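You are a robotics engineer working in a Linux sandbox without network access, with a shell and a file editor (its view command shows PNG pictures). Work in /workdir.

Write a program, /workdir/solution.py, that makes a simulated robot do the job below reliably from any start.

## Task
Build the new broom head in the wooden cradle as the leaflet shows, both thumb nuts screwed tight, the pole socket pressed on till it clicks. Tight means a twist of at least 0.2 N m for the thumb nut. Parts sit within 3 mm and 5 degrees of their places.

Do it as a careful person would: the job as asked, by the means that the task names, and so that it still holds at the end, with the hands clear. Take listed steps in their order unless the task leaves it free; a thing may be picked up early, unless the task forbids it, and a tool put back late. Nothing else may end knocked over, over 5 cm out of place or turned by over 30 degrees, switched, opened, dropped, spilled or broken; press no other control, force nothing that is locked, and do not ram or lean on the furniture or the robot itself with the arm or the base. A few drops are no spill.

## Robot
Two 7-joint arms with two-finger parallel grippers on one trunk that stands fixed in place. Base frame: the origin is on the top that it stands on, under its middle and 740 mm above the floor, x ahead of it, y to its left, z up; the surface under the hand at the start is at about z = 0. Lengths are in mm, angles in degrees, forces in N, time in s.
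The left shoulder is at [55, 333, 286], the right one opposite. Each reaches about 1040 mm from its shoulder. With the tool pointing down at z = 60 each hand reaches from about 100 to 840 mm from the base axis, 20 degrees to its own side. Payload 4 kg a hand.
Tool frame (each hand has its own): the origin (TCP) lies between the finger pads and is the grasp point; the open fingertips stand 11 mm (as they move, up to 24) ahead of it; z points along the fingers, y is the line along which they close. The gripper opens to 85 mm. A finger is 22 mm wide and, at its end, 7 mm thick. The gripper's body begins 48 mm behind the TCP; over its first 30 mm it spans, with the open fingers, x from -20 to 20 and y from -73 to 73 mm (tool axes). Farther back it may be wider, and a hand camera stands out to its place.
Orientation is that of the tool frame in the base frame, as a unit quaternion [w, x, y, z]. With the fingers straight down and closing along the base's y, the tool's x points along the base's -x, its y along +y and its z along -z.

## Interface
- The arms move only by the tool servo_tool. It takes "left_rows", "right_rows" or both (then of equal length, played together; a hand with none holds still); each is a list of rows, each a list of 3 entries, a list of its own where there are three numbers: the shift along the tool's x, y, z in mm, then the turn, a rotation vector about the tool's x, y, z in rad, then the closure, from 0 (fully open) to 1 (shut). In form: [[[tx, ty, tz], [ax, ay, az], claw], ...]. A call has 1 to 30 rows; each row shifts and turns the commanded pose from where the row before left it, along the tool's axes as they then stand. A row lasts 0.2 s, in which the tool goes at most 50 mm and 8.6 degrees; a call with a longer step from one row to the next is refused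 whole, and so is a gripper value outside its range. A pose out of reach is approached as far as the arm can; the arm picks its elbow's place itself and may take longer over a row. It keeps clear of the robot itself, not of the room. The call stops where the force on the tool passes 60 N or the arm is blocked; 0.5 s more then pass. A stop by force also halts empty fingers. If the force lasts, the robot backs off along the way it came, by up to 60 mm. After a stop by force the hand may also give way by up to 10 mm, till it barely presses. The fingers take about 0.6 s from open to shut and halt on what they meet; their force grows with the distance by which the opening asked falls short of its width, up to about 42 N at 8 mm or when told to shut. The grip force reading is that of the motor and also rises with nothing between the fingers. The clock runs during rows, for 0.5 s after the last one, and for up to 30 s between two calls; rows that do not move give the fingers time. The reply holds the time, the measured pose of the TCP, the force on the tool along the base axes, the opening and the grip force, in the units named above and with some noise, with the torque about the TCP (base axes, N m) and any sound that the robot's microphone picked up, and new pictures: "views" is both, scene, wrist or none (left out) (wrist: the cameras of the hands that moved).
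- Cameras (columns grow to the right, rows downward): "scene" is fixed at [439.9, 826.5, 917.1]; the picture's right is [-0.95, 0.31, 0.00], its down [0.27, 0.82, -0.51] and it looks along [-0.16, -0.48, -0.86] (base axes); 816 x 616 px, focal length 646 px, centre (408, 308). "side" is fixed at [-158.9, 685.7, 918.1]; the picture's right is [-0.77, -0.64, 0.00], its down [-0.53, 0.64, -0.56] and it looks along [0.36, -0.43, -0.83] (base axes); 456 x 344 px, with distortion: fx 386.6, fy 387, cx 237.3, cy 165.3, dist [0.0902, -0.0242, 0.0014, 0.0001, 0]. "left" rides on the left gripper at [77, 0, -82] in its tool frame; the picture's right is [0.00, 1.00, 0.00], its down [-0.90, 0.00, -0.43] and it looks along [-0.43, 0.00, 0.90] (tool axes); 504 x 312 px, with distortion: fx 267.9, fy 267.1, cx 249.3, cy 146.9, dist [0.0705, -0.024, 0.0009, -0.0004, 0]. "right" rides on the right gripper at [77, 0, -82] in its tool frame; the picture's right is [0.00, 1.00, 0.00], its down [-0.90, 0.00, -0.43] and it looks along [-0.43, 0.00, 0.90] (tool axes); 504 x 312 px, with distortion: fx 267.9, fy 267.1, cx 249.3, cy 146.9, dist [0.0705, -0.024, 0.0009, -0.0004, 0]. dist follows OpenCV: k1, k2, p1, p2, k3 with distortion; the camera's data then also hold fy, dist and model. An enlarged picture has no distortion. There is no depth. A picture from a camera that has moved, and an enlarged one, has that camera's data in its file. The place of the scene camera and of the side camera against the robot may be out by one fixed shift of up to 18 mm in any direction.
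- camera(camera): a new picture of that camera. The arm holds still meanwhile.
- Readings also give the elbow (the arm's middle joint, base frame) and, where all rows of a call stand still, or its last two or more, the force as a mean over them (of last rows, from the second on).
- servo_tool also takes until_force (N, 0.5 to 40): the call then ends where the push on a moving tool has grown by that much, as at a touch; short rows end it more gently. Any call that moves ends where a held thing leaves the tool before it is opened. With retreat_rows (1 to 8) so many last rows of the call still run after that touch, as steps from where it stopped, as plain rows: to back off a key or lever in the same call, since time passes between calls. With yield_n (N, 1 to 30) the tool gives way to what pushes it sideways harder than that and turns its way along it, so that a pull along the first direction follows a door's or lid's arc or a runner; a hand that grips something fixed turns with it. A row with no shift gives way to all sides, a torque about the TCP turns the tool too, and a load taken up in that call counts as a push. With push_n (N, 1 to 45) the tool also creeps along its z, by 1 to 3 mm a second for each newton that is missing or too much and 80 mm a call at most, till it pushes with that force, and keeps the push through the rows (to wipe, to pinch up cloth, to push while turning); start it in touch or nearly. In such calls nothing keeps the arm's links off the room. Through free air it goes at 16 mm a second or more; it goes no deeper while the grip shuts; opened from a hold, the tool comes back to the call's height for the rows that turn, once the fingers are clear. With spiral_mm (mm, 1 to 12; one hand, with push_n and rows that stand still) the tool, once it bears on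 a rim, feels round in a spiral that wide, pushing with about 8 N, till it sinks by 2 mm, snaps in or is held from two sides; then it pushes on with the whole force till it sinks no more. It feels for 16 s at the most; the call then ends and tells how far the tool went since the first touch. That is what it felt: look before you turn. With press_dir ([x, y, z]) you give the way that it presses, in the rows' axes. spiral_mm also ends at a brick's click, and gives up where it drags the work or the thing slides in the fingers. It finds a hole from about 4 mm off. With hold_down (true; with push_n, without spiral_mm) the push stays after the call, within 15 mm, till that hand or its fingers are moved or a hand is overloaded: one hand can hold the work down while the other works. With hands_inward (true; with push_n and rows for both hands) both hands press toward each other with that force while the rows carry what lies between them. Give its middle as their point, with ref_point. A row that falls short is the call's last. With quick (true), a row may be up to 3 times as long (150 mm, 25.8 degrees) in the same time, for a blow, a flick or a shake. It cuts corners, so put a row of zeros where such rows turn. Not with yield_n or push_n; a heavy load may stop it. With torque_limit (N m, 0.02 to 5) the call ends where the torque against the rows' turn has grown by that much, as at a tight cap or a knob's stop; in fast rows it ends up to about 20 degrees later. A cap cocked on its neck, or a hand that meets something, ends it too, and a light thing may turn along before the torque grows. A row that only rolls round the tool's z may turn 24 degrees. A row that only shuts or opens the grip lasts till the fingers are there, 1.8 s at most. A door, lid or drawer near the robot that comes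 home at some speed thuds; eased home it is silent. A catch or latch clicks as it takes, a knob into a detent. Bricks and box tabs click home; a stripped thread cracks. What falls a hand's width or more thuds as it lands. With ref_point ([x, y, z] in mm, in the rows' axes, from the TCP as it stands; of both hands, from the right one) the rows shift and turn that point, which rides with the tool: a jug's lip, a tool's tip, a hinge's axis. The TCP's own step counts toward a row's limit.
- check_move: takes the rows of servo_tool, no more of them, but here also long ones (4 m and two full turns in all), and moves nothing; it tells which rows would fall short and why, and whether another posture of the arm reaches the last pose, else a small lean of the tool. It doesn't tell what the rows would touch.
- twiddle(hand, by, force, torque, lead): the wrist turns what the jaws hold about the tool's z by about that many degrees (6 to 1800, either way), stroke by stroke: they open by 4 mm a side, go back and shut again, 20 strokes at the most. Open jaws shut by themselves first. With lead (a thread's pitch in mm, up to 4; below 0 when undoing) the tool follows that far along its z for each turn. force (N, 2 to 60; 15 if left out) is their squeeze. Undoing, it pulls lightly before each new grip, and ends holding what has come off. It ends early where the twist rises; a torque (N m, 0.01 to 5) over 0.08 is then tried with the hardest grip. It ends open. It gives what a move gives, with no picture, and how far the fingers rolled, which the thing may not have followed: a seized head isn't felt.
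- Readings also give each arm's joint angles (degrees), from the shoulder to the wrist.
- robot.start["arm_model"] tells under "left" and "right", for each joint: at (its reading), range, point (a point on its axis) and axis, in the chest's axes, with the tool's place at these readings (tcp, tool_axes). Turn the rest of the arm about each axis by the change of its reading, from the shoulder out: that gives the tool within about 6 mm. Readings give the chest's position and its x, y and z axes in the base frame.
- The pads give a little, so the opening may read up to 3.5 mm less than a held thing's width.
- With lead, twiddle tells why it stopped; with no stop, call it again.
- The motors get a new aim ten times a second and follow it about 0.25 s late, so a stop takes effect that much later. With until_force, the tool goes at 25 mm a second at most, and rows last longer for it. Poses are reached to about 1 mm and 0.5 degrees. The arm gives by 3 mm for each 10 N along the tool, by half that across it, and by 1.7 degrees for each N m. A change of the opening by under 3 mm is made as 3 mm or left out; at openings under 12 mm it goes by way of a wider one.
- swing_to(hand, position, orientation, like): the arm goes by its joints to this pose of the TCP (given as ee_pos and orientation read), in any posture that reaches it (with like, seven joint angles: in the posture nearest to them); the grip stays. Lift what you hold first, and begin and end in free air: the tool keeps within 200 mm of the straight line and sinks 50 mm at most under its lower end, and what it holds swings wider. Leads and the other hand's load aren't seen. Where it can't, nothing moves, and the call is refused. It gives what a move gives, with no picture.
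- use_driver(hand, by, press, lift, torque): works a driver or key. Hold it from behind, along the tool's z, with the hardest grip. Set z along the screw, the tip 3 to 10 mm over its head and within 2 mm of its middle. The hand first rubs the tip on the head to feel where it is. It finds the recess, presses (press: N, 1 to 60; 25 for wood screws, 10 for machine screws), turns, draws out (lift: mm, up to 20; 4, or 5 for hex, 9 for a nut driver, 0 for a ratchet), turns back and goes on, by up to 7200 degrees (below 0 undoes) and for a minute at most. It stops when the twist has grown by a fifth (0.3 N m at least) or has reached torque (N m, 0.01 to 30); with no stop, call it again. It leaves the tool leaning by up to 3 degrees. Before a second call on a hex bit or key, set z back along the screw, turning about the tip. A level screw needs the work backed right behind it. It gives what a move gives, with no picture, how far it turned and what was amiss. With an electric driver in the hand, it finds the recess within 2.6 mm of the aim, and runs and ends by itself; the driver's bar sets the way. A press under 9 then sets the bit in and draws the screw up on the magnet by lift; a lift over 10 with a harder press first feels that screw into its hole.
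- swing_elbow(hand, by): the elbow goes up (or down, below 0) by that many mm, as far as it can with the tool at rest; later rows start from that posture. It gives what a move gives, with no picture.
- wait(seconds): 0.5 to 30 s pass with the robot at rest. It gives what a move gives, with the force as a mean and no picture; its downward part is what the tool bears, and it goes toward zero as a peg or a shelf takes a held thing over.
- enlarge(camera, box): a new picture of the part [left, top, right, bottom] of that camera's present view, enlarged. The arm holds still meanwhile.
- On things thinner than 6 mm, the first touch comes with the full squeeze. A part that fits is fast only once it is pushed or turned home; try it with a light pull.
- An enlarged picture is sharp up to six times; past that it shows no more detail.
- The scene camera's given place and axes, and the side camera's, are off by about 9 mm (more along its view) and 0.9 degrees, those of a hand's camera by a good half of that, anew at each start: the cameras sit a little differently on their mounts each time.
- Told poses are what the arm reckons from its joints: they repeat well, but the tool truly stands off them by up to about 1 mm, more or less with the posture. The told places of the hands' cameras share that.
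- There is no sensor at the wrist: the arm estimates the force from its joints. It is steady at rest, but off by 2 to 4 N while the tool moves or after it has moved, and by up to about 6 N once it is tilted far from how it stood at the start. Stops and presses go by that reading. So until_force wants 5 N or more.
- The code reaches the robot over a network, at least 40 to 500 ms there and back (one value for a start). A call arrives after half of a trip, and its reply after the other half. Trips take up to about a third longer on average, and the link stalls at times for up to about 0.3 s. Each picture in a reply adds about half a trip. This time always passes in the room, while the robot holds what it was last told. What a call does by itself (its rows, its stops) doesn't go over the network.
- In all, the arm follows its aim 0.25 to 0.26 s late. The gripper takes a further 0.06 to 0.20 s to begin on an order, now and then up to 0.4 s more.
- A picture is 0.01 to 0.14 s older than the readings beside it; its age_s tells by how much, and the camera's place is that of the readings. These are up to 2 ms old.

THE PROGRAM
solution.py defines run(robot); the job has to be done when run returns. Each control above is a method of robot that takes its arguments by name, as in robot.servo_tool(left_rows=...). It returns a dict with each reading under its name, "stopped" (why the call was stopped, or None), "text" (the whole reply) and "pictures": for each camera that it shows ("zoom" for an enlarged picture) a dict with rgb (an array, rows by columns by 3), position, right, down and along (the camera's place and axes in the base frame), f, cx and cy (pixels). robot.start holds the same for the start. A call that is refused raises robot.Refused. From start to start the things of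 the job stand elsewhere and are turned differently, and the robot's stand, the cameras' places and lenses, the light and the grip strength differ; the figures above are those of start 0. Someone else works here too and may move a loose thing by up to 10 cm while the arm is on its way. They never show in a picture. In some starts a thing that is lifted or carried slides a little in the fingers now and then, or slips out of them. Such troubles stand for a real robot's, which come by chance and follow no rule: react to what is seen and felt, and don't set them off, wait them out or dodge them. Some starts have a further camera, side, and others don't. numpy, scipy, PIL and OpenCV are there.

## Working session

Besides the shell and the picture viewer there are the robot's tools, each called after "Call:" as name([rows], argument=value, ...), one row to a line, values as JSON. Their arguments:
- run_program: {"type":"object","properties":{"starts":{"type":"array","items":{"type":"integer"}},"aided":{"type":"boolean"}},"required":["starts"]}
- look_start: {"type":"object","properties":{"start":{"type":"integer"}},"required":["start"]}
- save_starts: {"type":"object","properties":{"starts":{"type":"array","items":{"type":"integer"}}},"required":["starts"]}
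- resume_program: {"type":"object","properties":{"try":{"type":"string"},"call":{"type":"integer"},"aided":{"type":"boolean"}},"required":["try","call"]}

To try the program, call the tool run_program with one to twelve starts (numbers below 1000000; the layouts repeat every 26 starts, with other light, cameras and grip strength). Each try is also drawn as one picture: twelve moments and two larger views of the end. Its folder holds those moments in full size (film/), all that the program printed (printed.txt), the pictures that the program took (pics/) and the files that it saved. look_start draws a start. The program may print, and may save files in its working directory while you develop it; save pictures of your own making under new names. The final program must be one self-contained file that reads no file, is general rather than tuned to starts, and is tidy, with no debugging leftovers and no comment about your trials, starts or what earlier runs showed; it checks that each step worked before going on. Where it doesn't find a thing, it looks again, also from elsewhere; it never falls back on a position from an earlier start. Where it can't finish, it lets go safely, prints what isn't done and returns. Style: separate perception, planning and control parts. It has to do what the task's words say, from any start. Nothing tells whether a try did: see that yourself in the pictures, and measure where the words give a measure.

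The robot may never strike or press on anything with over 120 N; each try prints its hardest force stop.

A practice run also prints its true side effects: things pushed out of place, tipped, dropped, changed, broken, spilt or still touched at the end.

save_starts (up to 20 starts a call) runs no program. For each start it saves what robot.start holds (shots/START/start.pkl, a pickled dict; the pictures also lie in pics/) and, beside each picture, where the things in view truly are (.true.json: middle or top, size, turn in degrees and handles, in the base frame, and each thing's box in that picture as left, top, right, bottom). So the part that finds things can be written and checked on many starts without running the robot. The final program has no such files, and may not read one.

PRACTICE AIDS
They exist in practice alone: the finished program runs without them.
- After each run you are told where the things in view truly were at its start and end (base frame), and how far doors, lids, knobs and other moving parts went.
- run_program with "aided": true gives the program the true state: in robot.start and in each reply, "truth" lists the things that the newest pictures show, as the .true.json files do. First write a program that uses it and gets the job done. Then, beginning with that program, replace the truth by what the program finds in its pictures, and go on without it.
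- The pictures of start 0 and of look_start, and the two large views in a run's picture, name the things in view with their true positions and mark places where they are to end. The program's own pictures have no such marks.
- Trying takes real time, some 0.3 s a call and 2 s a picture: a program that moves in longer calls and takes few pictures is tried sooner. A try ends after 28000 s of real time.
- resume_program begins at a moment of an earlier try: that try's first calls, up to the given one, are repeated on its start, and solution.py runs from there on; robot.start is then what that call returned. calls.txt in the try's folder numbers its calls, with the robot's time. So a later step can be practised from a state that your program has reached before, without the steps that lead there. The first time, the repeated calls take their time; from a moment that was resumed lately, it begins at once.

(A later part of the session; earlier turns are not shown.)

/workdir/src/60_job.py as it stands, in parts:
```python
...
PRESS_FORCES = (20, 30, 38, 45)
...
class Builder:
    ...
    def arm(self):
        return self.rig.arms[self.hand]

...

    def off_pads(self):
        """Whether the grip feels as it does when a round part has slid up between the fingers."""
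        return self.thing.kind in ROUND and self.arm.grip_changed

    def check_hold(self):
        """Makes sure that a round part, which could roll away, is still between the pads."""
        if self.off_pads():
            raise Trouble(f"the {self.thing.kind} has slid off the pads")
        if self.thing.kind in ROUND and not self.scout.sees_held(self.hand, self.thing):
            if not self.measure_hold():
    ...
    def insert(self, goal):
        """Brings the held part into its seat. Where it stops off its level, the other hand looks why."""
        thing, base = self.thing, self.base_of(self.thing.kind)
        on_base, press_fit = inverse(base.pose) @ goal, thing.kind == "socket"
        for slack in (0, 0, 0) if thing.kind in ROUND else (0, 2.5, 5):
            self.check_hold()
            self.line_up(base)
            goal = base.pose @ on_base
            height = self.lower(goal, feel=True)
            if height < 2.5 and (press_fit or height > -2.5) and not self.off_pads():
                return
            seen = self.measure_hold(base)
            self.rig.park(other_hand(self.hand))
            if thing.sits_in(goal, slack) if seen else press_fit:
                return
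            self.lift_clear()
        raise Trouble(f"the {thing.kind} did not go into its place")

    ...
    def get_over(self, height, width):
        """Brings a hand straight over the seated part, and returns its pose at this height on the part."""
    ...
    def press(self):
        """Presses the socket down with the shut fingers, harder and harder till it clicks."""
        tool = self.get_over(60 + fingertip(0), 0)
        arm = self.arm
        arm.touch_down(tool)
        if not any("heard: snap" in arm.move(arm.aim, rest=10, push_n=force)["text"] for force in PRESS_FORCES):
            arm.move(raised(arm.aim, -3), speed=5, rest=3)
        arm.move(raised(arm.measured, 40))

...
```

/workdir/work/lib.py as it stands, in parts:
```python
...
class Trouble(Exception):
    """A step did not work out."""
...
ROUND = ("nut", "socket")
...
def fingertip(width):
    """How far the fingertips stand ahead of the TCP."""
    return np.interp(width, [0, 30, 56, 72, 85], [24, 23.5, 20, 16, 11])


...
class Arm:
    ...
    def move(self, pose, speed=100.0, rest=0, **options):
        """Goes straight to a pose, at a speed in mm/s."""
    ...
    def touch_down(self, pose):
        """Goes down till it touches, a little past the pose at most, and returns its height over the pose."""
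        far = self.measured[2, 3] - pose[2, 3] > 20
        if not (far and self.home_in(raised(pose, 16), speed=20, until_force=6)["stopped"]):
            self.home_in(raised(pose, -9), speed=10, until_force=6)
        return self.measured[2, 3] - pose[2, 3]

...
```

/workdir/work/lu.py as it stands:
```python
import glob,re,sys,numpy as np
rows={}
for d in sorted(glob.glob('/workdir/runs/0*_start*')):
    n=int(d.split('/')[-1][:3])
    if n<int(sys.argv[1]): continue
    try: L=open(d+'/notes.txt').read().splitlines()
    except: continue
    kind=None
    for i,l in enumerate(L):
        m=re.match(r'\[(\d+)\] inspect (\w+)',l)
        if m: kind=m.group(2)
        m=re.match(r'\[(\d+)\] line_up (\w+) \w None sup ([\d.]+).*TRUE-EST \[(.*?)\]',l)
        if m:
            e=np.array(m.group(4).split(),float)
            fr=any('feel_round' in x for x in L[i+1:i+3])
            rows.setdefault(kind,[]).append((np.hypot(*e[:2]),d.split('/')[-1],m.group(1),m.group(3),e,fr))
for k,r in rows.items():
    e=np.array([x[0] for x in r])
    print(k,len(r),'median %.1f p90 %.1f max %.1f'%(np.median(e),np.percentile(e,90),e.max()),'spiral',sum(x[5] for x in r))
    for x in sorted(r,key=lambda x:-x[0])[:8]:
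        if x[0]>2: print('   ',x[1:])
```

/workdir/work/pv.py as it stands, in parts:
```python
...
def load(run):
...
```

Call:
resume_program(try="050_start25", call=319, aided=true)

```text
start 25: the program crashed; ended at 981 s after 77 calls; force stops 0; side effects: none; picture: runs/057_start25/film.png
truly, at the start (base frame, mm): slotted frame middle [422.0, 14.0, 25.0], turned -101.0 degrees; bristle block middle [163.0, 320.0, 50.0], turned -63.0 degrees; bristle block middle [213.0, 345.0, 50.0], turned -63.0 degrees; bristle block middle [208.0, 230.0, 50.0], turned -63.0 degrees; bristle block middle [258.0, 255.0, 50.0], turned -63.0 degrees; squeegee strip middle [439.0, 301.0, 50.0], turned -74.0 degrees; head cover middle [74.0, -190.0, 23.0], turned 156.0 degrees; thumb nut middle [376.0, -497.0, 8.0], turned 51.0 degrees; thumb nut middle [404.0, -207.0, 8.0], turned 124.0 degrees; pole socket middle [369.0, -375.0, 15.0], turned 41.0 degrees; strip holder middle [438.0, 300.0, 15.0], turned -74.0 degrees; leaflet middle [624.0, -45.0, 133.0], turned -90.0 degrees; bristle holder middle [210.0, 288.0, 18.0], turned -63.0 degrees
truly, at the end (base frame, mm): slotted frame middle [299.0, -40.0, 99.0], turned -90.0 degrees; bristle block middle [283.0, 6.0, 64.0], turned -90.0 degrees; bristle block middle [283.0, -86.0, 64.0], turned -90.0 degrees; bristle block middle [316.0, 7.0, 64.0], turned -91.0 degrees; bristle block middle [315.0, -85.0, 64.0], turned -91.0 degrees; squeegee strip middle [299.0, -39.0, 64.0], turned -90.0 degrees; head cover middle [300.0, -40.0, 109.0], turned 90.0 degrees; thumb nut middle [300.0, 62.0, 126.0], turned -54.0 degrees; thumb nut middle [299.0, -142.0, 120.0], turned 104.0 degrees;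 pole socket middle [369.0, -375.0, 15.0], turned 41.0 degrees; bristle holder middle [210.0, 288.0, 18.0], turned -63.0 degrees; strip holder middle [439.0, 300.0, 15.0], turned -74.0 degrees
While fitting the nut: the nut has slid off the pads.
stop
```

```bash
cd /workdir; cut -c1-130 runs/057_start25/notes.txt | grep -v swing | head -48
```

```text
[4]    837s/15 servo r [479.7, -330.3, 950.3] w 33.1 j7 -0.8 F[-1.8, 1.3, 0.4] M[0.41, -0.37, 0.8]  
[5]    839s/16 servo r [479.8, -330.3, 950.3] w 33.1 j7 -0.8 F[-1.7, 1.3, 0.7] M[0.4, -0.39, 0.79]  
[6]    840s/17 servo r [479.7, -330.3, 950.3] w 32.7 j7 -0.8 F[-1.8, 1.4, 0.8] M[0.42, -0.38, 0.79]  
[9] start 32.7 27.1
[10] sees_held False
[17] watch nut r True sup 0.50 mid [303.4  62.8 190.2] moved [ 2.1  1.1  9.3 -0.8  1.3  0.1] TRUE-EST [-1.4  0.2 47.8]
[17] measure_hold True
[20]    872s/49 servo r [301.2, 62.1, 235.3] w 32.7 j7 -33.3 F[-1.5, 1.2, 0.6] M[-0.2, -0.21, -0.08]  
[21]    873s/50 servo r [301.3, 62.0, 239.8] w 32.7 j7 -33.2 F[-2.3, 0.4, -0.2] M[-0.11, -0.42, -0.11]  
[23]    879s/56 servo r [375.8, -497.3, 53.9] w 32.7 j7 49.2 F[-1.8, 2.7, 0.4] M[-0.37, -0.2, 0.15]  
[24]    880s/57 servo r [375.9, -496.8, 37.6] w 32.7 j7 48.5 F[-1.7, 1.7, 0.6] M[-0.29, -0.33, 0.17] {'until_force': 8} 
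[25]    884s/60 servo r [375.8, -496.8, 18.7] w 32.7 j7 47.9 F[-0.1, 1.9, 2.7] M[-0.32, 0.02, 0.07] {'until_force': 6} stopped in 
[25] touch_down err [-0.2  0.2 -7.8] F [-0.1, 1.9, 2.7]
[26]    885s/61 servo r [376.4, -497.1, 20.8] w 47.1 j7 47.8 F[-1.6, 0.9, 5.7] M[-0.11, 0.04, 0.06]  
[27]    887s/62 servo r [375.9, -497.1, 53.8] w 49.8 j7 49.1 F[0.1, 0.7, 0.3] M[-0.07, -0.01, 0.0]  
[28]    888s/62 servo r [375.6, -496.6, 88.9] w 85.1 j7 50.3 F[-1.5, 1.5, 1.0] M[-0.26, -0.19, -0.06]  
[28] let_go 1
[34] examine cover r True sup 0.66 mid [299.3 -40.6 109.6] moved [ 0.6 -0.9  0.9 -0.4  0.  -0.1] TRUE-EST [-0.3 -0.4 -0.6]
[49] make_sure [ 377.8 -497.2    8.5] -> 0.79 [ 378.4 -495.6    8.7] TRUE-EST [-0.4 -0.4 -0.7] tilt 0/0
[49] find_fallen nut True
[49] recover 
[49] plan seat right 0.1 w26.8 1s
[52] inspect nut r True sup 0.81 mid [ 378.2 -495.7    8.7] moved [-0.1 -0.1  0.  -0.   0.  -0. ] TRUE-EST [-0.2 -0.3 -0.7] tilt 0
[53]    948s/115 servo r [378.5, -495.7, 82.1] w 85.1 j7 -106.0 F[-0.4, 1.5, 0.6] M[-0.21, -0.1, 0.07]  
[55] inspect nut r True sup 0.65 mid [ 378.2 -496.3    8.7] moved [ 0.1 -0.5  0.   0.  -0.  -0. ] TRUE-EST [-0.2  0.3 -0.7] tilt 0
[56]    950s/117 servo r [378.5, -496.1, 72.1] w 43.3 j7 -105.9 F[-1.2, 0.9, 1.7] M[-0.16, -0.14, 0.14]  
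[57]    951s/117 servo r [378.1, -495.8, 57.2] w 43.3 j7 -105.8 F[-0.8, 0.9, 2.4] M[-0.18, -0.02, 0.1]  
[58]    953s/118 servo r [378.7, -496.5, 27.5] w 43.3 j7 -105.3 F[-1.4, 1.8, 1.8] M[-0.32, -0.15, 0.18] {'until_force': 10} 
[59]    954s/119 servo r [378.8, -496.6, 27.5] w 27.0 j7 -105.3 F[-1.4, 1.9, 2.5] M[-0.34, -0.16, 0.19]  
[60]    956s/121 servo r [379.2, -496.3, 62.9] w 27.0 j7 -105.0 F[-0.8, 0.0, -1.2] M[0.0, -0.12, -0.09]  
[61]    957s/122 servo r [378.6, -496.2, 69.5] w 27.0 j7 -104.9 F[-1.3, 0.6, 0.0] M[-0.11, -0.09, -0.12]  
[61] pick right cost 0.1 tilt 0 w 27.0 t 957
[64] line_up frame r None sup 0.78 mid [299.  -39.7  98.5] moved [-0.3 -1.  -0.  -0.  -0.  -0.3] TRUE-EST [-0.  -1.3  0.5]
[65]    963s/129 servo r [299.7, 62.2, 172.0] w 27.0 j7 -93.1 F[-1.2, 1.9, 0.9] M[-0.23, -0.14, 0.04]  
[66]    965s/131 servo r [299.4, 62.3, 155.2] w 27.0 j7 -93.4 F[0.4, -0.3, 0.5] M[0.0, 0.1, 0.04] {'until_force': 8} 
[67]    967s/134 servo r [299.2, 62.4, 145.5] w 27.0 j7 -93.5 F[-1.9, 0.5, 1.6] M[-0.08, -0.25, 0.07] {'until_force': 6} stopped i
[67] touch_down err [-0.4  0.1  1.2] F [-1.9, 0.5, 1.6]
[68]    968s/136 servo r [299.2, 62.4, 145.4] w 43.7 j7 -93.5 F[-1.8, 0.6, 1.3] M[-0.08, -0.27, 0.04]  
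[69]    970s/137 servo r [299.6, 62.0, 181.1] w 43.7 j7 -92.9 F[-0.6, 1.2, 1.5] M[-0.05, -0.06, 0.02]  
[70]    971s/138 servo r [299.8, 62.2, 270.9] w 85.1 j7 -91.3 F[-1.8, 0.3, -0.5] M[-0.07, -0.25, -0.01]  
[77] examine nut r True sup 0.70 mid [299.1  63.1 126.5] moved [ 0.7  0.4 -0.2  0.7  0.4 -0. ] TRUE-EST [ 0.9 -1.1 -0.5] tilt 0/1
[77] bring ----- seated True h 1.2 real 144
```

```bash
cd /workdir && python3 - <<'E'
def edit(p,*pairs):
    s=open(p).read()
    for a,b in pairs:
        assert s.count(a)==1,a
        s=s.replace(a,b)
    open(p,'w').write(s)
edit('src/60_job.py',
('''    def off_pads(self):
        """Whether the grip feels as it does when a round part has slid up between the fingers."""
        return self.thing.kind in ROUND and self.arm.grip_changed

    def check_hold(self):
        """Makes sure that a round part, which could roll away, is still between the pads."""
        if self.off_pads():
            raise Trouble(f"the {self.thing.kind} has slid off the pads")
''','''    def check_grip(self):
        """Feels whether a round part, which would roll away if let go, has slid up between the fingers."""
        if self.thing.kind in ROUND and self.arm.grip_changed:
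            raise Trouble(f"the {self.thing.kind} has slid off the pads")

    def check_hold(self):
        """Makes sure by feel and by sight how a round part lies between the pads."""
        self.check_grip()
'''),
('''            if height < 2.5 and (press_fit or height > -2.5) and not self.off_pads():
''','''            self.check_grip()
            if height < 2.5 and (press_fit or height > -2.5):
'''))
E
cd runs/050_start22; grep -n twiddle calls.txt | tr '\n' ' '; sed -n '430,601p' calls.txt | awk '{printf "%s:%d:%s ", $1,$2,substr($4,1,2)}'
```

```text
325:325 744.1 s twiddle 326:326 817.9 s twiddle 327:327 856.8 s twiddle 373:373 986.8 s twiddle 374:374 1058.8 s twiddle 375:375 1098.9 s twiddle 430:1187:sw 431:1188:se 432:1190:se 433:1191:se 434:1194:sw 435:1194:ca 436:1194:en 437:1197:sw 438:1200:sw 439:1200:ca 440:1204:sw 441:1204:ca 442:1208:sw 443:1209:ca 444:1215:sw 445:1218:sw 446:1222:sw 447:1222:ca 448:1222:en 449:1227:sw 450:1229:sw 451:1229:ca 452:1229:en 453:1233:sw 454:1233:ca 455:1233:en 456:1247:sw 457:1247:ca 458:1247:en 459:1249:se 460:1249:ca 461:1249:en 462:1251:se 463:1252:se 464:1254:se 465:1255:se 466:1257:se 467:1258:se 468:1261:sw 469:1262:se 470:1264:se 471:1266:se 472:1268:se 473:1269:se 474:1271:se 475:1273:sw 476:1273:ca 477:1277:sw 478:1277:ca 479:1280:sw 480:1280:ca 481:1283:sw 482:1283:ca 483:1283:en 484:1286:sw 485:1286:ca 486:1286:en 487:1289:sw 488:1289:ca 489:1290:en 490:1299:sw 491:1301:sw 492:1303:sw 493:1306:sw 494:1307:ca 495:1307:en 496:1309:se 497:1309:ca 498:1310:en 499:1312:se 500:1313:se 501:1315:se 502:1317:se 503:1318:se 504:1319:se 505:1324:sw 506:1326:sw 507:1327:ca 508:1328:se 509:1329:se 510:1331:se 511:1349:se 512:1350:se 513:1351:se 514:1353:se 515:1354:se 516:1357:sw 517:1357:ca 518:1357:en 519:1360:sw 520:1362:sw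 521:1363:ca 522:1363:en 523:1366:sw 524:1369:se 525:1370:se 526:1371:se 527:1374:se 528:1377:se 529:1378:se 530:1379:se 531:1380:se 532:1382:se 533:1385:sw 534:1385:ca 535:1386:en 536:1389:sw 537:1389:ca 538:1390:en 539:1391:sw 540:1392:ca 541:1392:en 542:1395:sw 543:1395:ca 544:1398:sw 545:1398:ca 546:1399:en 547:1402:sw 548:1403:ca 549:1403:en 550:1406:sw 551:1409:se 552:1410:se 553:1411:se 554:1414:se 555:1417:se 556:1420:se 557:1423:se 558:1426:se 559:1428:se 560:1429:se 561:1430:se 562:1432:se 563:1433:se 564:1436:sw 565:1436:ca 566:1437:en 567:1440:sw 568:1441:ca 569:1441:en 570:1443:sw 571:1443:ca 572:1443:en 573:1446:sw 574:1447:ca 575:1448:sw 576:1448:ca 577:1452:sw 578:1452:ca 579:1452:en 580:1455:sw 581:1455:ca 582:1458:se 583:1459:se 584:1461:se 585:1463:se 586:1465:se 587:1466:se 588:1467:se 589:1469:se 590:1471:sw 591:1471:ca 592:1472:en 593:1475:sw 594:1475:ca 595:1477:sw 596:1477:ca 597:1480:sw 598:1481:ca 599:1481:en 600:1484:sw 601:1487:sw 
```

```bash
cd /workdir && cat > work/pp.py <<'E'
import re,glob,cv2,numpy as np,json,sys,os
def index(run):
    d=f'/workdir/runs/{run}/';m={int(l.split()[0]):l.split()[3] for l in open(d+'calls.txt')}
    pics=sorted([p for p in glob.glob(d+'pics/*.png') if '/000_' not in p],key=lambda s:int(os.path.basename(s).split('_')[0]))
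    return dict(zip([i for i in m if m[i] in('camera','enlarge')],pics))
if __name__=='__main__':
    d=index(sys.argv[1]);ims=[]
    for i in map(int,sys.argv[2:]):
        im=cv2.resize(cv2.imread(d[i]),(504,312));im=(255*(im/255.)**.7).astype(np.uint8);cv2.putText(im,str(i),(5,20),0,.7,(0,0,255),2);ims.append(im)
    ims+=[ims[0]*0]*(-len(ims)%3)
    cv2.imwrite('/workdir/work/m.png',np.vstack([np.hstack(ims[i:i+3]) for i in range(0,len(ims),3)]))
E
python3 work/pp.py 050_start22 518 522 535 538 566 569
```

```text
(no output)
```

View /workdir/work/m.png

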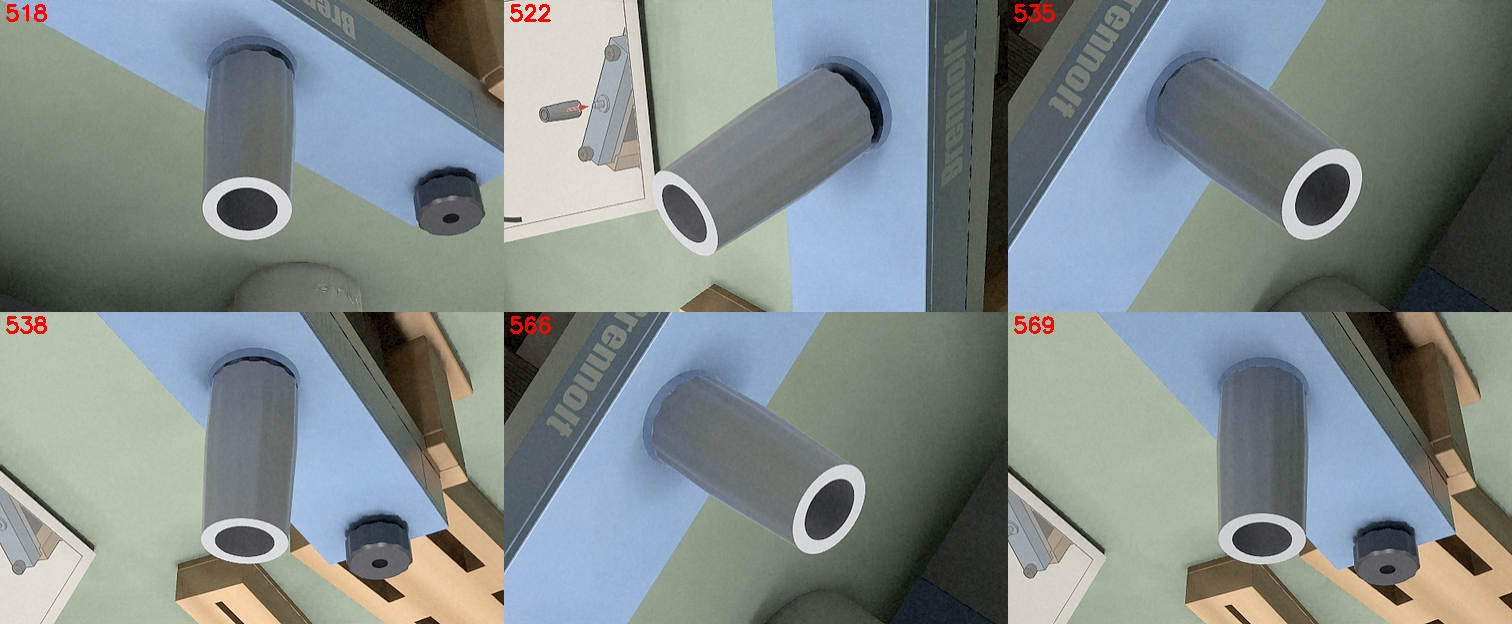

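```bash
cd /workdir && python3 - <<'E'
def edit(p,*pairs):
    s=open(p).read()
    for a,b in pairs:
        assert s.count(a)==1,a
        s=s.replace(a,b)
    open(p,'w').write(s)
edit('src/60_job.py',
('''harder and harder till it clicks."""
        tool = self.get_over(60 + fingertip(0), 0)
        arm = self.arm
        arm.touch_down(tool)
        if not any("heard: snap" in arm.move(arm.aim, rest=10, push_n=force)["text"] for force in PRESS_FORCES):
''','''harder and harder till it clicks, and then once more."""
        tool = self.get_over(60 + fingertip(0), 0)
        arm, clicked = self.arm, False
        arm.touch_down(tool)
        for force in PRESS_FORCES:
            reply = arm.move(arm.aim, rest=10, push_n=force)
            if clicked:
                break
            clicked = "heard: snap" in reply["text"]
        else:
'''))
E
awk 'length>120' src/*.py; work/build.sh work/exp0.py
```

```text
(no output)
```

Call:
run_program(starts=[22,23,25,46,49,50], aided=true)

```text
start 22: the program ran to its end; ended at 1294 s after 516 calls; force stops 0; side effects: none; picture: runs/058_start22/film.png
truly, at the start (base frame, mm): slotted frame middle [427.0, -134.0, 25.0], turned -80.0 degrees; bristle block middle [290.0, 244.0, 50.0], turned -81.0 degrees; bristle block middle [345.0, 252.0, 50.0], turned -81.0 degrees; bristle block middle [305.0, 145.0, 50.0], turned -81.0 degrees; bristle block middle [360.0, 153.0, 50.0], turned -81.0 degrees; squeegee strip middle [468.0, 227.0, 50.0], turned -94.0 degrees; head cover middle [251.0, -488.0, 23.0], turned -160.0 degrees; thumb nut middle [363.0, -334.0, 8.0], turned 115.0 degrees; thumb nut middle [215.0, -69.0, 8.0], turned 21.0 degrees; pole socket middle [191.0, -250.0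, 15.0], turned -156.0 degrees; leaflet middle [606.0, -131.0, 133.0], turned -93.0 degrees; bristle holder middle [325.0, 198.0, 18.0], turned -81.0 degrees; strip holder middle [466.0, 227.0, 15.0], turned -94.0 degrees; refill carton middle [660.0, -530.0, 60.0], turned -96.0 degrees
truly, at the end (base frame, mm): slotted frame middle [301.0, -90.0, 99.0], turned -90.0 degrees; bristle block middle [285.0, -44.0, 64.0], turned -90.0 degrees; bristle block middle [318.0, -45.0, 64.0], turned -90.0 degrees; bristle block middle [285.0, -136.0, 64.0], turned -90.0 degrees; bristle block middle [318.0, -136.0, 64.0], turned -90.0 degrees; squeegee strip middle [301.0, -89.0, 64.0], turned 90.0 degrees; head cover middle [300.0, -90.0, 108.0], turned -90.0 degrees; thumb nut middle [301.0, -192.0, 120.0], turned 117.0 degrees; thumb nut middle [301.0, 12.0, 120.0], turned -10.0 degrees; pole socket middle [300.0, -90.0, 145.0], turned 25.0 degrees
While fitting the socket: the part slipped out of the fingers.
The broom head is built.

start 23: the program ran to its end; ended at 1494 s after 568 calls; force stops 0; side effects: none; picture: runs/058_start23/film.png
truly, at the start (base frame, mm): slotted frame middle [437.0, -98.0, 25.0], turned -77.0 degrees; bristle block middle [224.0, 275.0, 50.0], turned -86.0 degrees; bristle block middle [280.0, 279.0, 50.0], turned -86.0 degrees; bristle block middle [231.0, 175.0, 50.0], turned -86.0 degrees; bristle block middle [287.0, 179.0, 50.0], turned -86.0 degrees; squeegee strip middle [413.0, 218.0, 50.0], turned -97.0 degrees; head cover middle [201.0, -167.0, 23.0], turned 79.0 degrees; thumb nut middle [376.0, -251.0, 8.0], turned 99.0 degrees; thumb nut middle [336.0, -525.0, 8.0], turned 5.0 degrees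; pole socket middle [330.0, -335.0, 15.0], turned -97.0 degrees; strip holder middle [412.0, 218.0, 15.0], turned -97.0 degrees; leaflet middle [608.0, -14.0, 133.0], turned -91.0 degrees; bristle holder middle [255.0, 227.0, 18.0], turned -86.0 degrees
truly, at the end (base frame, mm): slotted frame middle [301.0, -91.0, 99.0], turned -90.0 degrees; bristle block middle [318.0, -46.0, 64.0], turned -90.0 degrees; bristle block middle [285.0, -46.0, 64.0], turned -90.0 degrees; bristle block middle [284.0, -138.0, 64.0], turned -90.0 degrees; bristle block middle [318.0, -137.0, 64.0], turned -90.0 degrees; squeegee strip middle [301.0, -90.0, 64.0], turned -90.0 degrees; head cover middle [301.0, -91.0, 109.0], turned 90.0 degrees; thumb nut middle [301.0, 11.0, 120.0], turned -121.0 degrees; thumb nut middle [301.0, -193.0, 120.0], turned 102.0 degrees; pole socket middle [301.0, -90.0, 145.0], turned 150.0 degrees
While fitting the cover: no cover was found that a hand can take.
While fitting the cover: no cover was found that a hand can take.
While fitting the cover: the part slipped out of the fingers.
While fitting the nut: the part slipped out of the fingers.
The broom head is built.

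start 25: the program ran to its end; ended at 1277 s after 472 calls; force stops 0; side effects: none; picture: runs/058_start25/film.png
truly, at the start (base frame, mm): slotted frame middle [422.0, 14.0, 25.0], turned -101.0 degrees; bristle block middle [163.0, 320.0, 50.0], turned -63.0 degrees; bristle block middle [213.0, 345.0, 50.0], turned -63.0 degrees; bristle block middle [208.0, 230.0, 50.0], turned -63.0 degrees; bristle block middle [258.0, 255.0, 50.0], turned -63.0 degrees; squeegee strip middle [439.0, 301.0, 50.0], turned -74.0 degrees; head cover middle [74.0, -190.0, 23.0], turned 156.0 degrees; thumb nut middle [376.0, -497.0, 8.0], turned 51.0 degrees; thumb nut middle [404.0, -207.0, 8.0], turned 124.0 degrees; pole socket middle [369.0, -375.0, 15.0], turned 41.0 degrees; strip holder middle [438.0, 300.0, 15.0], turned -74.0 degrees; leaflet middle [624.0, -45.0, 133.0], turned -90.0 degrees; bristle holder middle [210.0, 288.0, 18.0], turned -63.0 degrees
truly, at the end (base frame, mm): slotted frame middle [300.0, -39.0, 99.0], turned -90.0 degrees; bristle block middle [283.0, 6.0, 64.0], turned -89.0 degrees; bristle block middle [284.0, -86.0, 64.0], turned -90.0 degrees; bristle block middle [316.0, 7.0, 64.0], turned -89.0 degrees; bristle block middle [317.0, -86.0, 64.0], turned -90.0 degrees; squeegee strip middle [299.0, -39.0, 64.0], turned -90.0 degrees; head cover middle [300.0, -40.0, 109.0], turned 91.0 degrees; thumb nut middle [299.0, 63.0, 120.0], turned 169.0 degrees; thumb nut middle [300.0, -141.0, 120.0], turned 105.0 degrees; pole socket middle [300.0, -40.0, 145.0], turned -56.0 degrees
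The broom head is built.

start 46: the program ran to its end; ended at 1163 s after 423 calls; force stops 0; side effects: none; picture: runs/058_start46/film.png
truly, at the start (base frame, mm): slotted frame middle [456.0, -11.0, 25.0], turned 81.0 degrees; bristle block middle [231.0, 331.0, 50.0], turned -53.0 degrees; bristle block middle [276.0, 365.0, 50.0], turned -53.0 degrees; bristle block middle [292.0, 251.0, 50.0], turned -53.0 degrees; bristle block middle [337.0, 285.0, 50.0], turned -53.0 degrees; squeegee strip middle [484.0, 269.0, 50.0], turned -70.0 degrees; head cover middle [321.0, -436.0, 23.0], turned -114.0 degrees; thumb nut middle [429.0, -488.0, 8.0], turned -28.0 degrees; thumb nut middle [378.0, -9.0, 8.0], turned 10.0 degrees; pole socket middle [151.0, -244.0, 15.0], turned -18.0 degrees; strip holder middle [483.0, 268.0, 15.0], turned -70.0 degrees; leaflet middle [620.0, -92.0, 133.0], turned -89.0 degrees; bristle holder middle [284.0, 308.0, 18.0], turned -53.0 degrees
truly, at the end (base frame, mm): slotted frame middle [300.0, -41.0, 99.0], turned 91.0 degrees; bristle block middle [283.0, 5.0, 64.0], turned -89.0 degrees; bristle block middle [316.0, 5.0, 64.0], turned -89.0 degrees; bristle block middle [317.0, -87.0, 64.0], turned -89.0 degrees; squeegee strip middle [300.0, -41.0, 64.0], turned -89.0 degrees; head cover middle [300.0, -41.0, 109.0], turned -89.0 degrees; thumb nut middle [301.0, -143.0, 120.0], turned -22.0 degrees; thumb nut middle [299.0, 61.0, 120.0], turned -19.0 degrees; pole socket middle [300.0, -41.0, 145.0], turned 31.0 degrees
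The broom head is built.

start 49: the program ran to its end; ended at 1000 s after 402 calls; force stops 0; side effects: none; picture: runs/058_start49/film.png
truly, at the start (base frame, mm): slotted frame middle [437.0, -98.0, 25.0], turned -77.0 degrees; bristle block middle [224.0, 275.0, 50.0], turned -86.0 degrees; bristle block middle [280.0, 279.0, 50.0], turned -86.0 degrees; bristle block middle [231.0, 175.0, 50.0], turned -86.0 degrees; bristle block middle [287.0, 179.0, 50.0], turned -86.0 degrees; squeegee strip middle [413.0, 218.0, 50.0], turned -97.0 degrees; head cover middle [201.0, -167.0, 23.0], turned 80.0 degrees; thumb nut middle [376.0, -251.0, 8.0], turned 99.0 degrees; thumb nut middle [336.0, -525.0, 8.0], turned 5.0 degrees; pole socket middle [330.0, -334.0, 15.0], turned -97.0 degrees; refill carton middle [660.0, -530.0, 60.0], turned -96.0 degrees; strip holder middle [412.0, 218.0, 15.0], turned -97.0 degrees; leaflet middle [608.0, -13.0, 133.0], turned -91.0 degrees; bristle holder middle [255.0, 227.0, 18.0], turned -86.0 degrees
truly, at the end (base frame, mm): slotted frame middle [300.0, -90.0, 99.0], turned -90.0 degrees; bristle block middle [284.0, -45.0, 64.0], turned -90.0 degrees; bristle block middle [317.0, -44.0, 64.0], turned -89.0 degrees; bristle block middle [284.0, -137.0, 64.0], turned -90.0 degrees; bristle block middle [318.0, -136.0, 64.0], turned -90.0 degrees; squeegee strip middle [300.0, -90.0, 64.0], turned 90.0 degrees; head cover middle [300.0, -90.0, 109.0], turned -90.0 degrees; thumb nut middle [300.0, 12.0, 120.0], turned 105.0 degrees; thumb nut middle [301.0, -192.0, 120.0], turned 41.0 degrees; pole socket middle [300.0, -90.0, 145.0], turned 151.0 degrees
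The broom head is built.

start 50: the program ran to its end; ended at 1157 s after 421 calls; force stops 0; side effects: none; picture: runs/058_start50/film.png
truly, at the start (base frame, mm): slotted frame middle [388.0, -23.0, 25.0], turned 106.0 degrees; bristle block middle [186.0, 302.0, 50.0], turned -68.0 degrees; bristle block middle [238.0, 324.0, 50.0], turned -68.0 degrees; bristle block middle [224.0, 210.0, 50.0], turned -68.0 degrees; bristle block middle [276.0, 231.0, 50.0], turned -68.0 degrees; squeegee strip middle [391.0, 300.0, 50.0], turned -93.0 degrees; head cover middle [192.0, -447.0, 23.0], turned 6.0 degrees; thumb nut middle [398.0, -406.0, 8.0], turned 105.0 degrees; thumb nut middle [92.0, -204.0, 8.0], turned 148.0 degrees; pole socket middle [327.0, -180.0, 15.0], turned 157.0 degrees; leaflet middle [565.0, -37.0, 133.0], turned -91.0 degrees; strip holder middle [390.0, 300.0, 15.0], turned -93.0 degrees; refill carton middle [610.0, -480.0, 60.0], turned -96.0 degrees; bristle holder middle [231.0, 267.0, 18.0], turned -68.0 degrees
truly, at the end (base frame, mm): slotted frame middle [251.0, -41.0, 99.0], turned 90.0 degrees; bristle block middle [234.0, 4.0, 64.0], turned 90.0 degrees; bristle block middle [267.0, 5.0, 64.0], turned -90.0 degrees; bristle block middle [234.0, -87.0, 64.0], turned -90.0 degrees; bristle block middle [267.0, -88.0, 64.0], turned -90.0 degrees; squeegee strip middle [251.0, -41.0, 64.0], turned 90.0 degrees; head cover middle [250.0, -41.0, 109.0], turned 90.0 degrees; thumb nut middle [251.0, -143.0, 120.0], turned 140.0 degrees; thumb nut middle [251.0, 61.0, 120.0], turned -148.0 degrees; pole socket middle [250.0, -41.0, 145.0], turned 39.0 degrees
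The broom head is built.
```

```bash
cd /workdir; python3 - <<'E'
import pickle
L,S=pickle.load(open('runs/058_start46/log.pkl','rb'))
print(len(L),[(i,t['centre']) for i,(n,k,o) in enumerate(L) for t in o.get('truth',[]) if t['name']=='bristle block' and t['centre'][0]<295 and t['centre'][1]<-60][-1:])
E
grep -h "push_n': [234]" runs/058_*/notes.txt | cut -c1-160 | awk '{$2="";print}' | sed 's/j7 [-0-9.]* //; s/M\[.*\] {/{/'; grep -h "watch \(nut\|socket\)\|TROUBLE\|Error" runs/058_*/notes.txt | cut -c1-170; python3 work/lu.py 58; grep -A32 -m1 "no cover" runs/058_start23/notes.txt | cut -c1-170
```

```text
424 [(423, [284.0, -87.0, 64.0])]
[471]  servo l [300.8, -88.6, 198.8] w 0.0 F[-4.9, 7.2, 29.9] {'push_n': 30} heard: snap
[544]  servo r [303.1, -91.5, 199.0] w 0.0 F[-0.6, -6.7, 21.1] {'push_n': 20} heard: snap
[425]  servo r [302.6, -42.7, 199.2] w 0.0 F[-3.1, -4.8, 30.0] {'push_n': 30} heard: snap
[400]  servo l [300.6, -41.6, 198.8] w 0.0 F[-4.9, 6.1, 30.8] {'push_n': 30} heard: snap
[378]  servo r [299.0, -88.9, 200.2] w 0.0 F[-1.7, -0.4, 18.1] {'push_n': 20} heard: snap
[396]  servo l [250.6, -40.8, 199.3] w 0.0 F[0.3, 5.0, 20.1] {'push_n': 20} heard: snap
[374] bring TROUBLE the part slipped out of the fingers
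[230] bring TROUBLE no cover was found that a hand can take
[242] bring TROUBLE no cover was found that a hand can take
[313] pick TROUBLE the part slipped out of the fingers
[313] bring TROUBLE the part slipped out of the fingers
[432] pick TROUBLE the part slipped out of the fingers
[432] bring TROUBLE the part slipped out of the fingers
[348] watch nut r True sup 0.65 mid [306.3  67.4 173.2] moved [-3.4 -7.2 -8.3 -3.5  1.1  0. ] TRUE-EST [-1.3 -2.4 -0.2]
strip 6 median 0.6 p90 1.0 max 1.1 spiral 2
block 26 median 0.6 p90 1.5 max 1.9 spiral 18
cover 6 median 1.6 p90 1.9 max 1.9 spiral 4
nut 12 median 1.2 p90 1.9 max 2.3 spiral 0
    ('058_start25', '294', '0.67', array([-0.8, -2.2,  0.6]), False)
socket 6 median 0.8 p90 1.2 max 1.3 spiral 0
[230] bring TROUBLE no cover was found that a hand can take
[230] let_go 1
[236] examine frame r True sup 0.78 mid [298.7 -88.6  98.6] moved [0.7 2.5 0.2 0.9 0.2 0.1] TRUE-EST [ 0.3 -0.4  0.4]
[242] take_stock missing [] cr0.39 le0.22 ca0.24 st0.00 bl0.00 so0.36 nu0.51 fr0.78 st0.79 bl0.73 bl0.72 bl0.71 bl0.84 co0.47 nu0.63
[242] recover 
[242] plan 
[242] bring TROUBLE no cover was found that a hand can take
[242] let_go 1
[248] examine frame r True sup 0.86 mid [298.5 -88.4  98.9] moved [ 0.9  2.3  0.5 -0.2  0.2 -0.1] TRUE-EST [ 0.5 -0.6  0.1]
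[263] make_sure [ 201.7 -167.5   24.4] -> 0.81 [ 201.4 -167.2   22.7] TRUE-EST [-0.4  0.2  0.3] tilt 0/0
[263] find_fallen cover True
[263] recover 
[263] plan drag left 5.2 w0 8s
[269] inspect cover l True sup 0.74 mid [ 201.9 -166.6   22.7] moved [ 0.6 -0.3  0.   0.  -0.   0.1] TRUE-EST [-0.9 -0.4  0.3] tilt 0/0
[272] inspect cover l True sup 0.68 mid [ 201.6 -166.8   22.7] moved [-0.2  0.2 -0.  -0.  -0.  -0. ] TRUE-EST [-0.6 -0.2  0.3] tilt 0/0
[273]    632s/702 servo l [194.9, -165.9, 113.8] w 0.0 j7 103.0 F[-0.3, 0.1, 0.2] M[0.01, -0.02, 0.03]  
[274]    634s/703 servo l [195.1, -165.8, 84.5] w 0.0 j7 103.7 F[-1.6, 0.3, 0.7] M[0.08, -0.2, 0.04]  
[275]    637s/705 servo l [195.1, -166.1, 68.6] w 0.0 j7 103.4 F[-1.4, 0.5, 2.0] M[0.12, -0.18, 0.04] {'until_force': 6} stopped in row 12 (left hand): the force on the t
[276]    638s/707 servo l [195.1, -166.3, 68.5] w 0.0 j7 103.3 F[-1.0, 1.1, 6.3] M[0.07, -0.31, 0.02]  
[277]    642s/712 servo l [181.1, -88.9, 68.6] w 0.0 j7 102.9 F[-1.5, -2.2, 4.7] M[0.19, -0.25, 0.03] {'until_force': 18} 
[300] make_sure [188.4 -90.6  23.7] -> 0.79 [187.6 -91.5  23.1] TRUE-EST [ 0.4  0.5 -0.1] tilt 0/0
[300] find_fallen cover True
[300] bring ----- seated False h inf real 763
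[300] plan seat left 1.3 w56 0s
[305] inspect cover l True sup 0.69 mid [187.3 -90.3  23.1] moved [ 1.2  0.5  0.   0.  -0.  -0. ] TRUE-EST [ 0.7 -0.7 -0.1] tilt 0/0
[307] inspect cover l True sup 0.76 mid [187.6 -90.3  23.1] moved [ 0.1 -0.4  0.  -0.  -0.   0.1] TRUE-EST [ 0.4 -0.7 -0.1] tilt 0/0
[313]    728s/788 servo l [187.4, -90.3, 158.5] w 20.1 j7 26.3 F[0.5, 0.2, 0.6] M[0.13, 0.24, -0.09]  stopped in row 5 (left hand): the held thing left the tool; the comm
[313] pick TROUBLE the part slipped out of the fingers
[313] bring TROUBLE the part slipped out of the fingers
[316] let_go 1
[322] examine frame l True sup 0.84 mid [298.8 -88.4  99.1] moved [ 1.1  2.   0.7 -0.1 -0.2  0. ] TRUE-EST [ 0.2 -0.6 -0.1]
[341] make_sure [159.  -62.5  25.8] -> 0.82 [144.5 -76.   23.2] TRUE-EST [ 0.5  0.  -0.2] tilt 0/0
[341] find_fallen cover True
```

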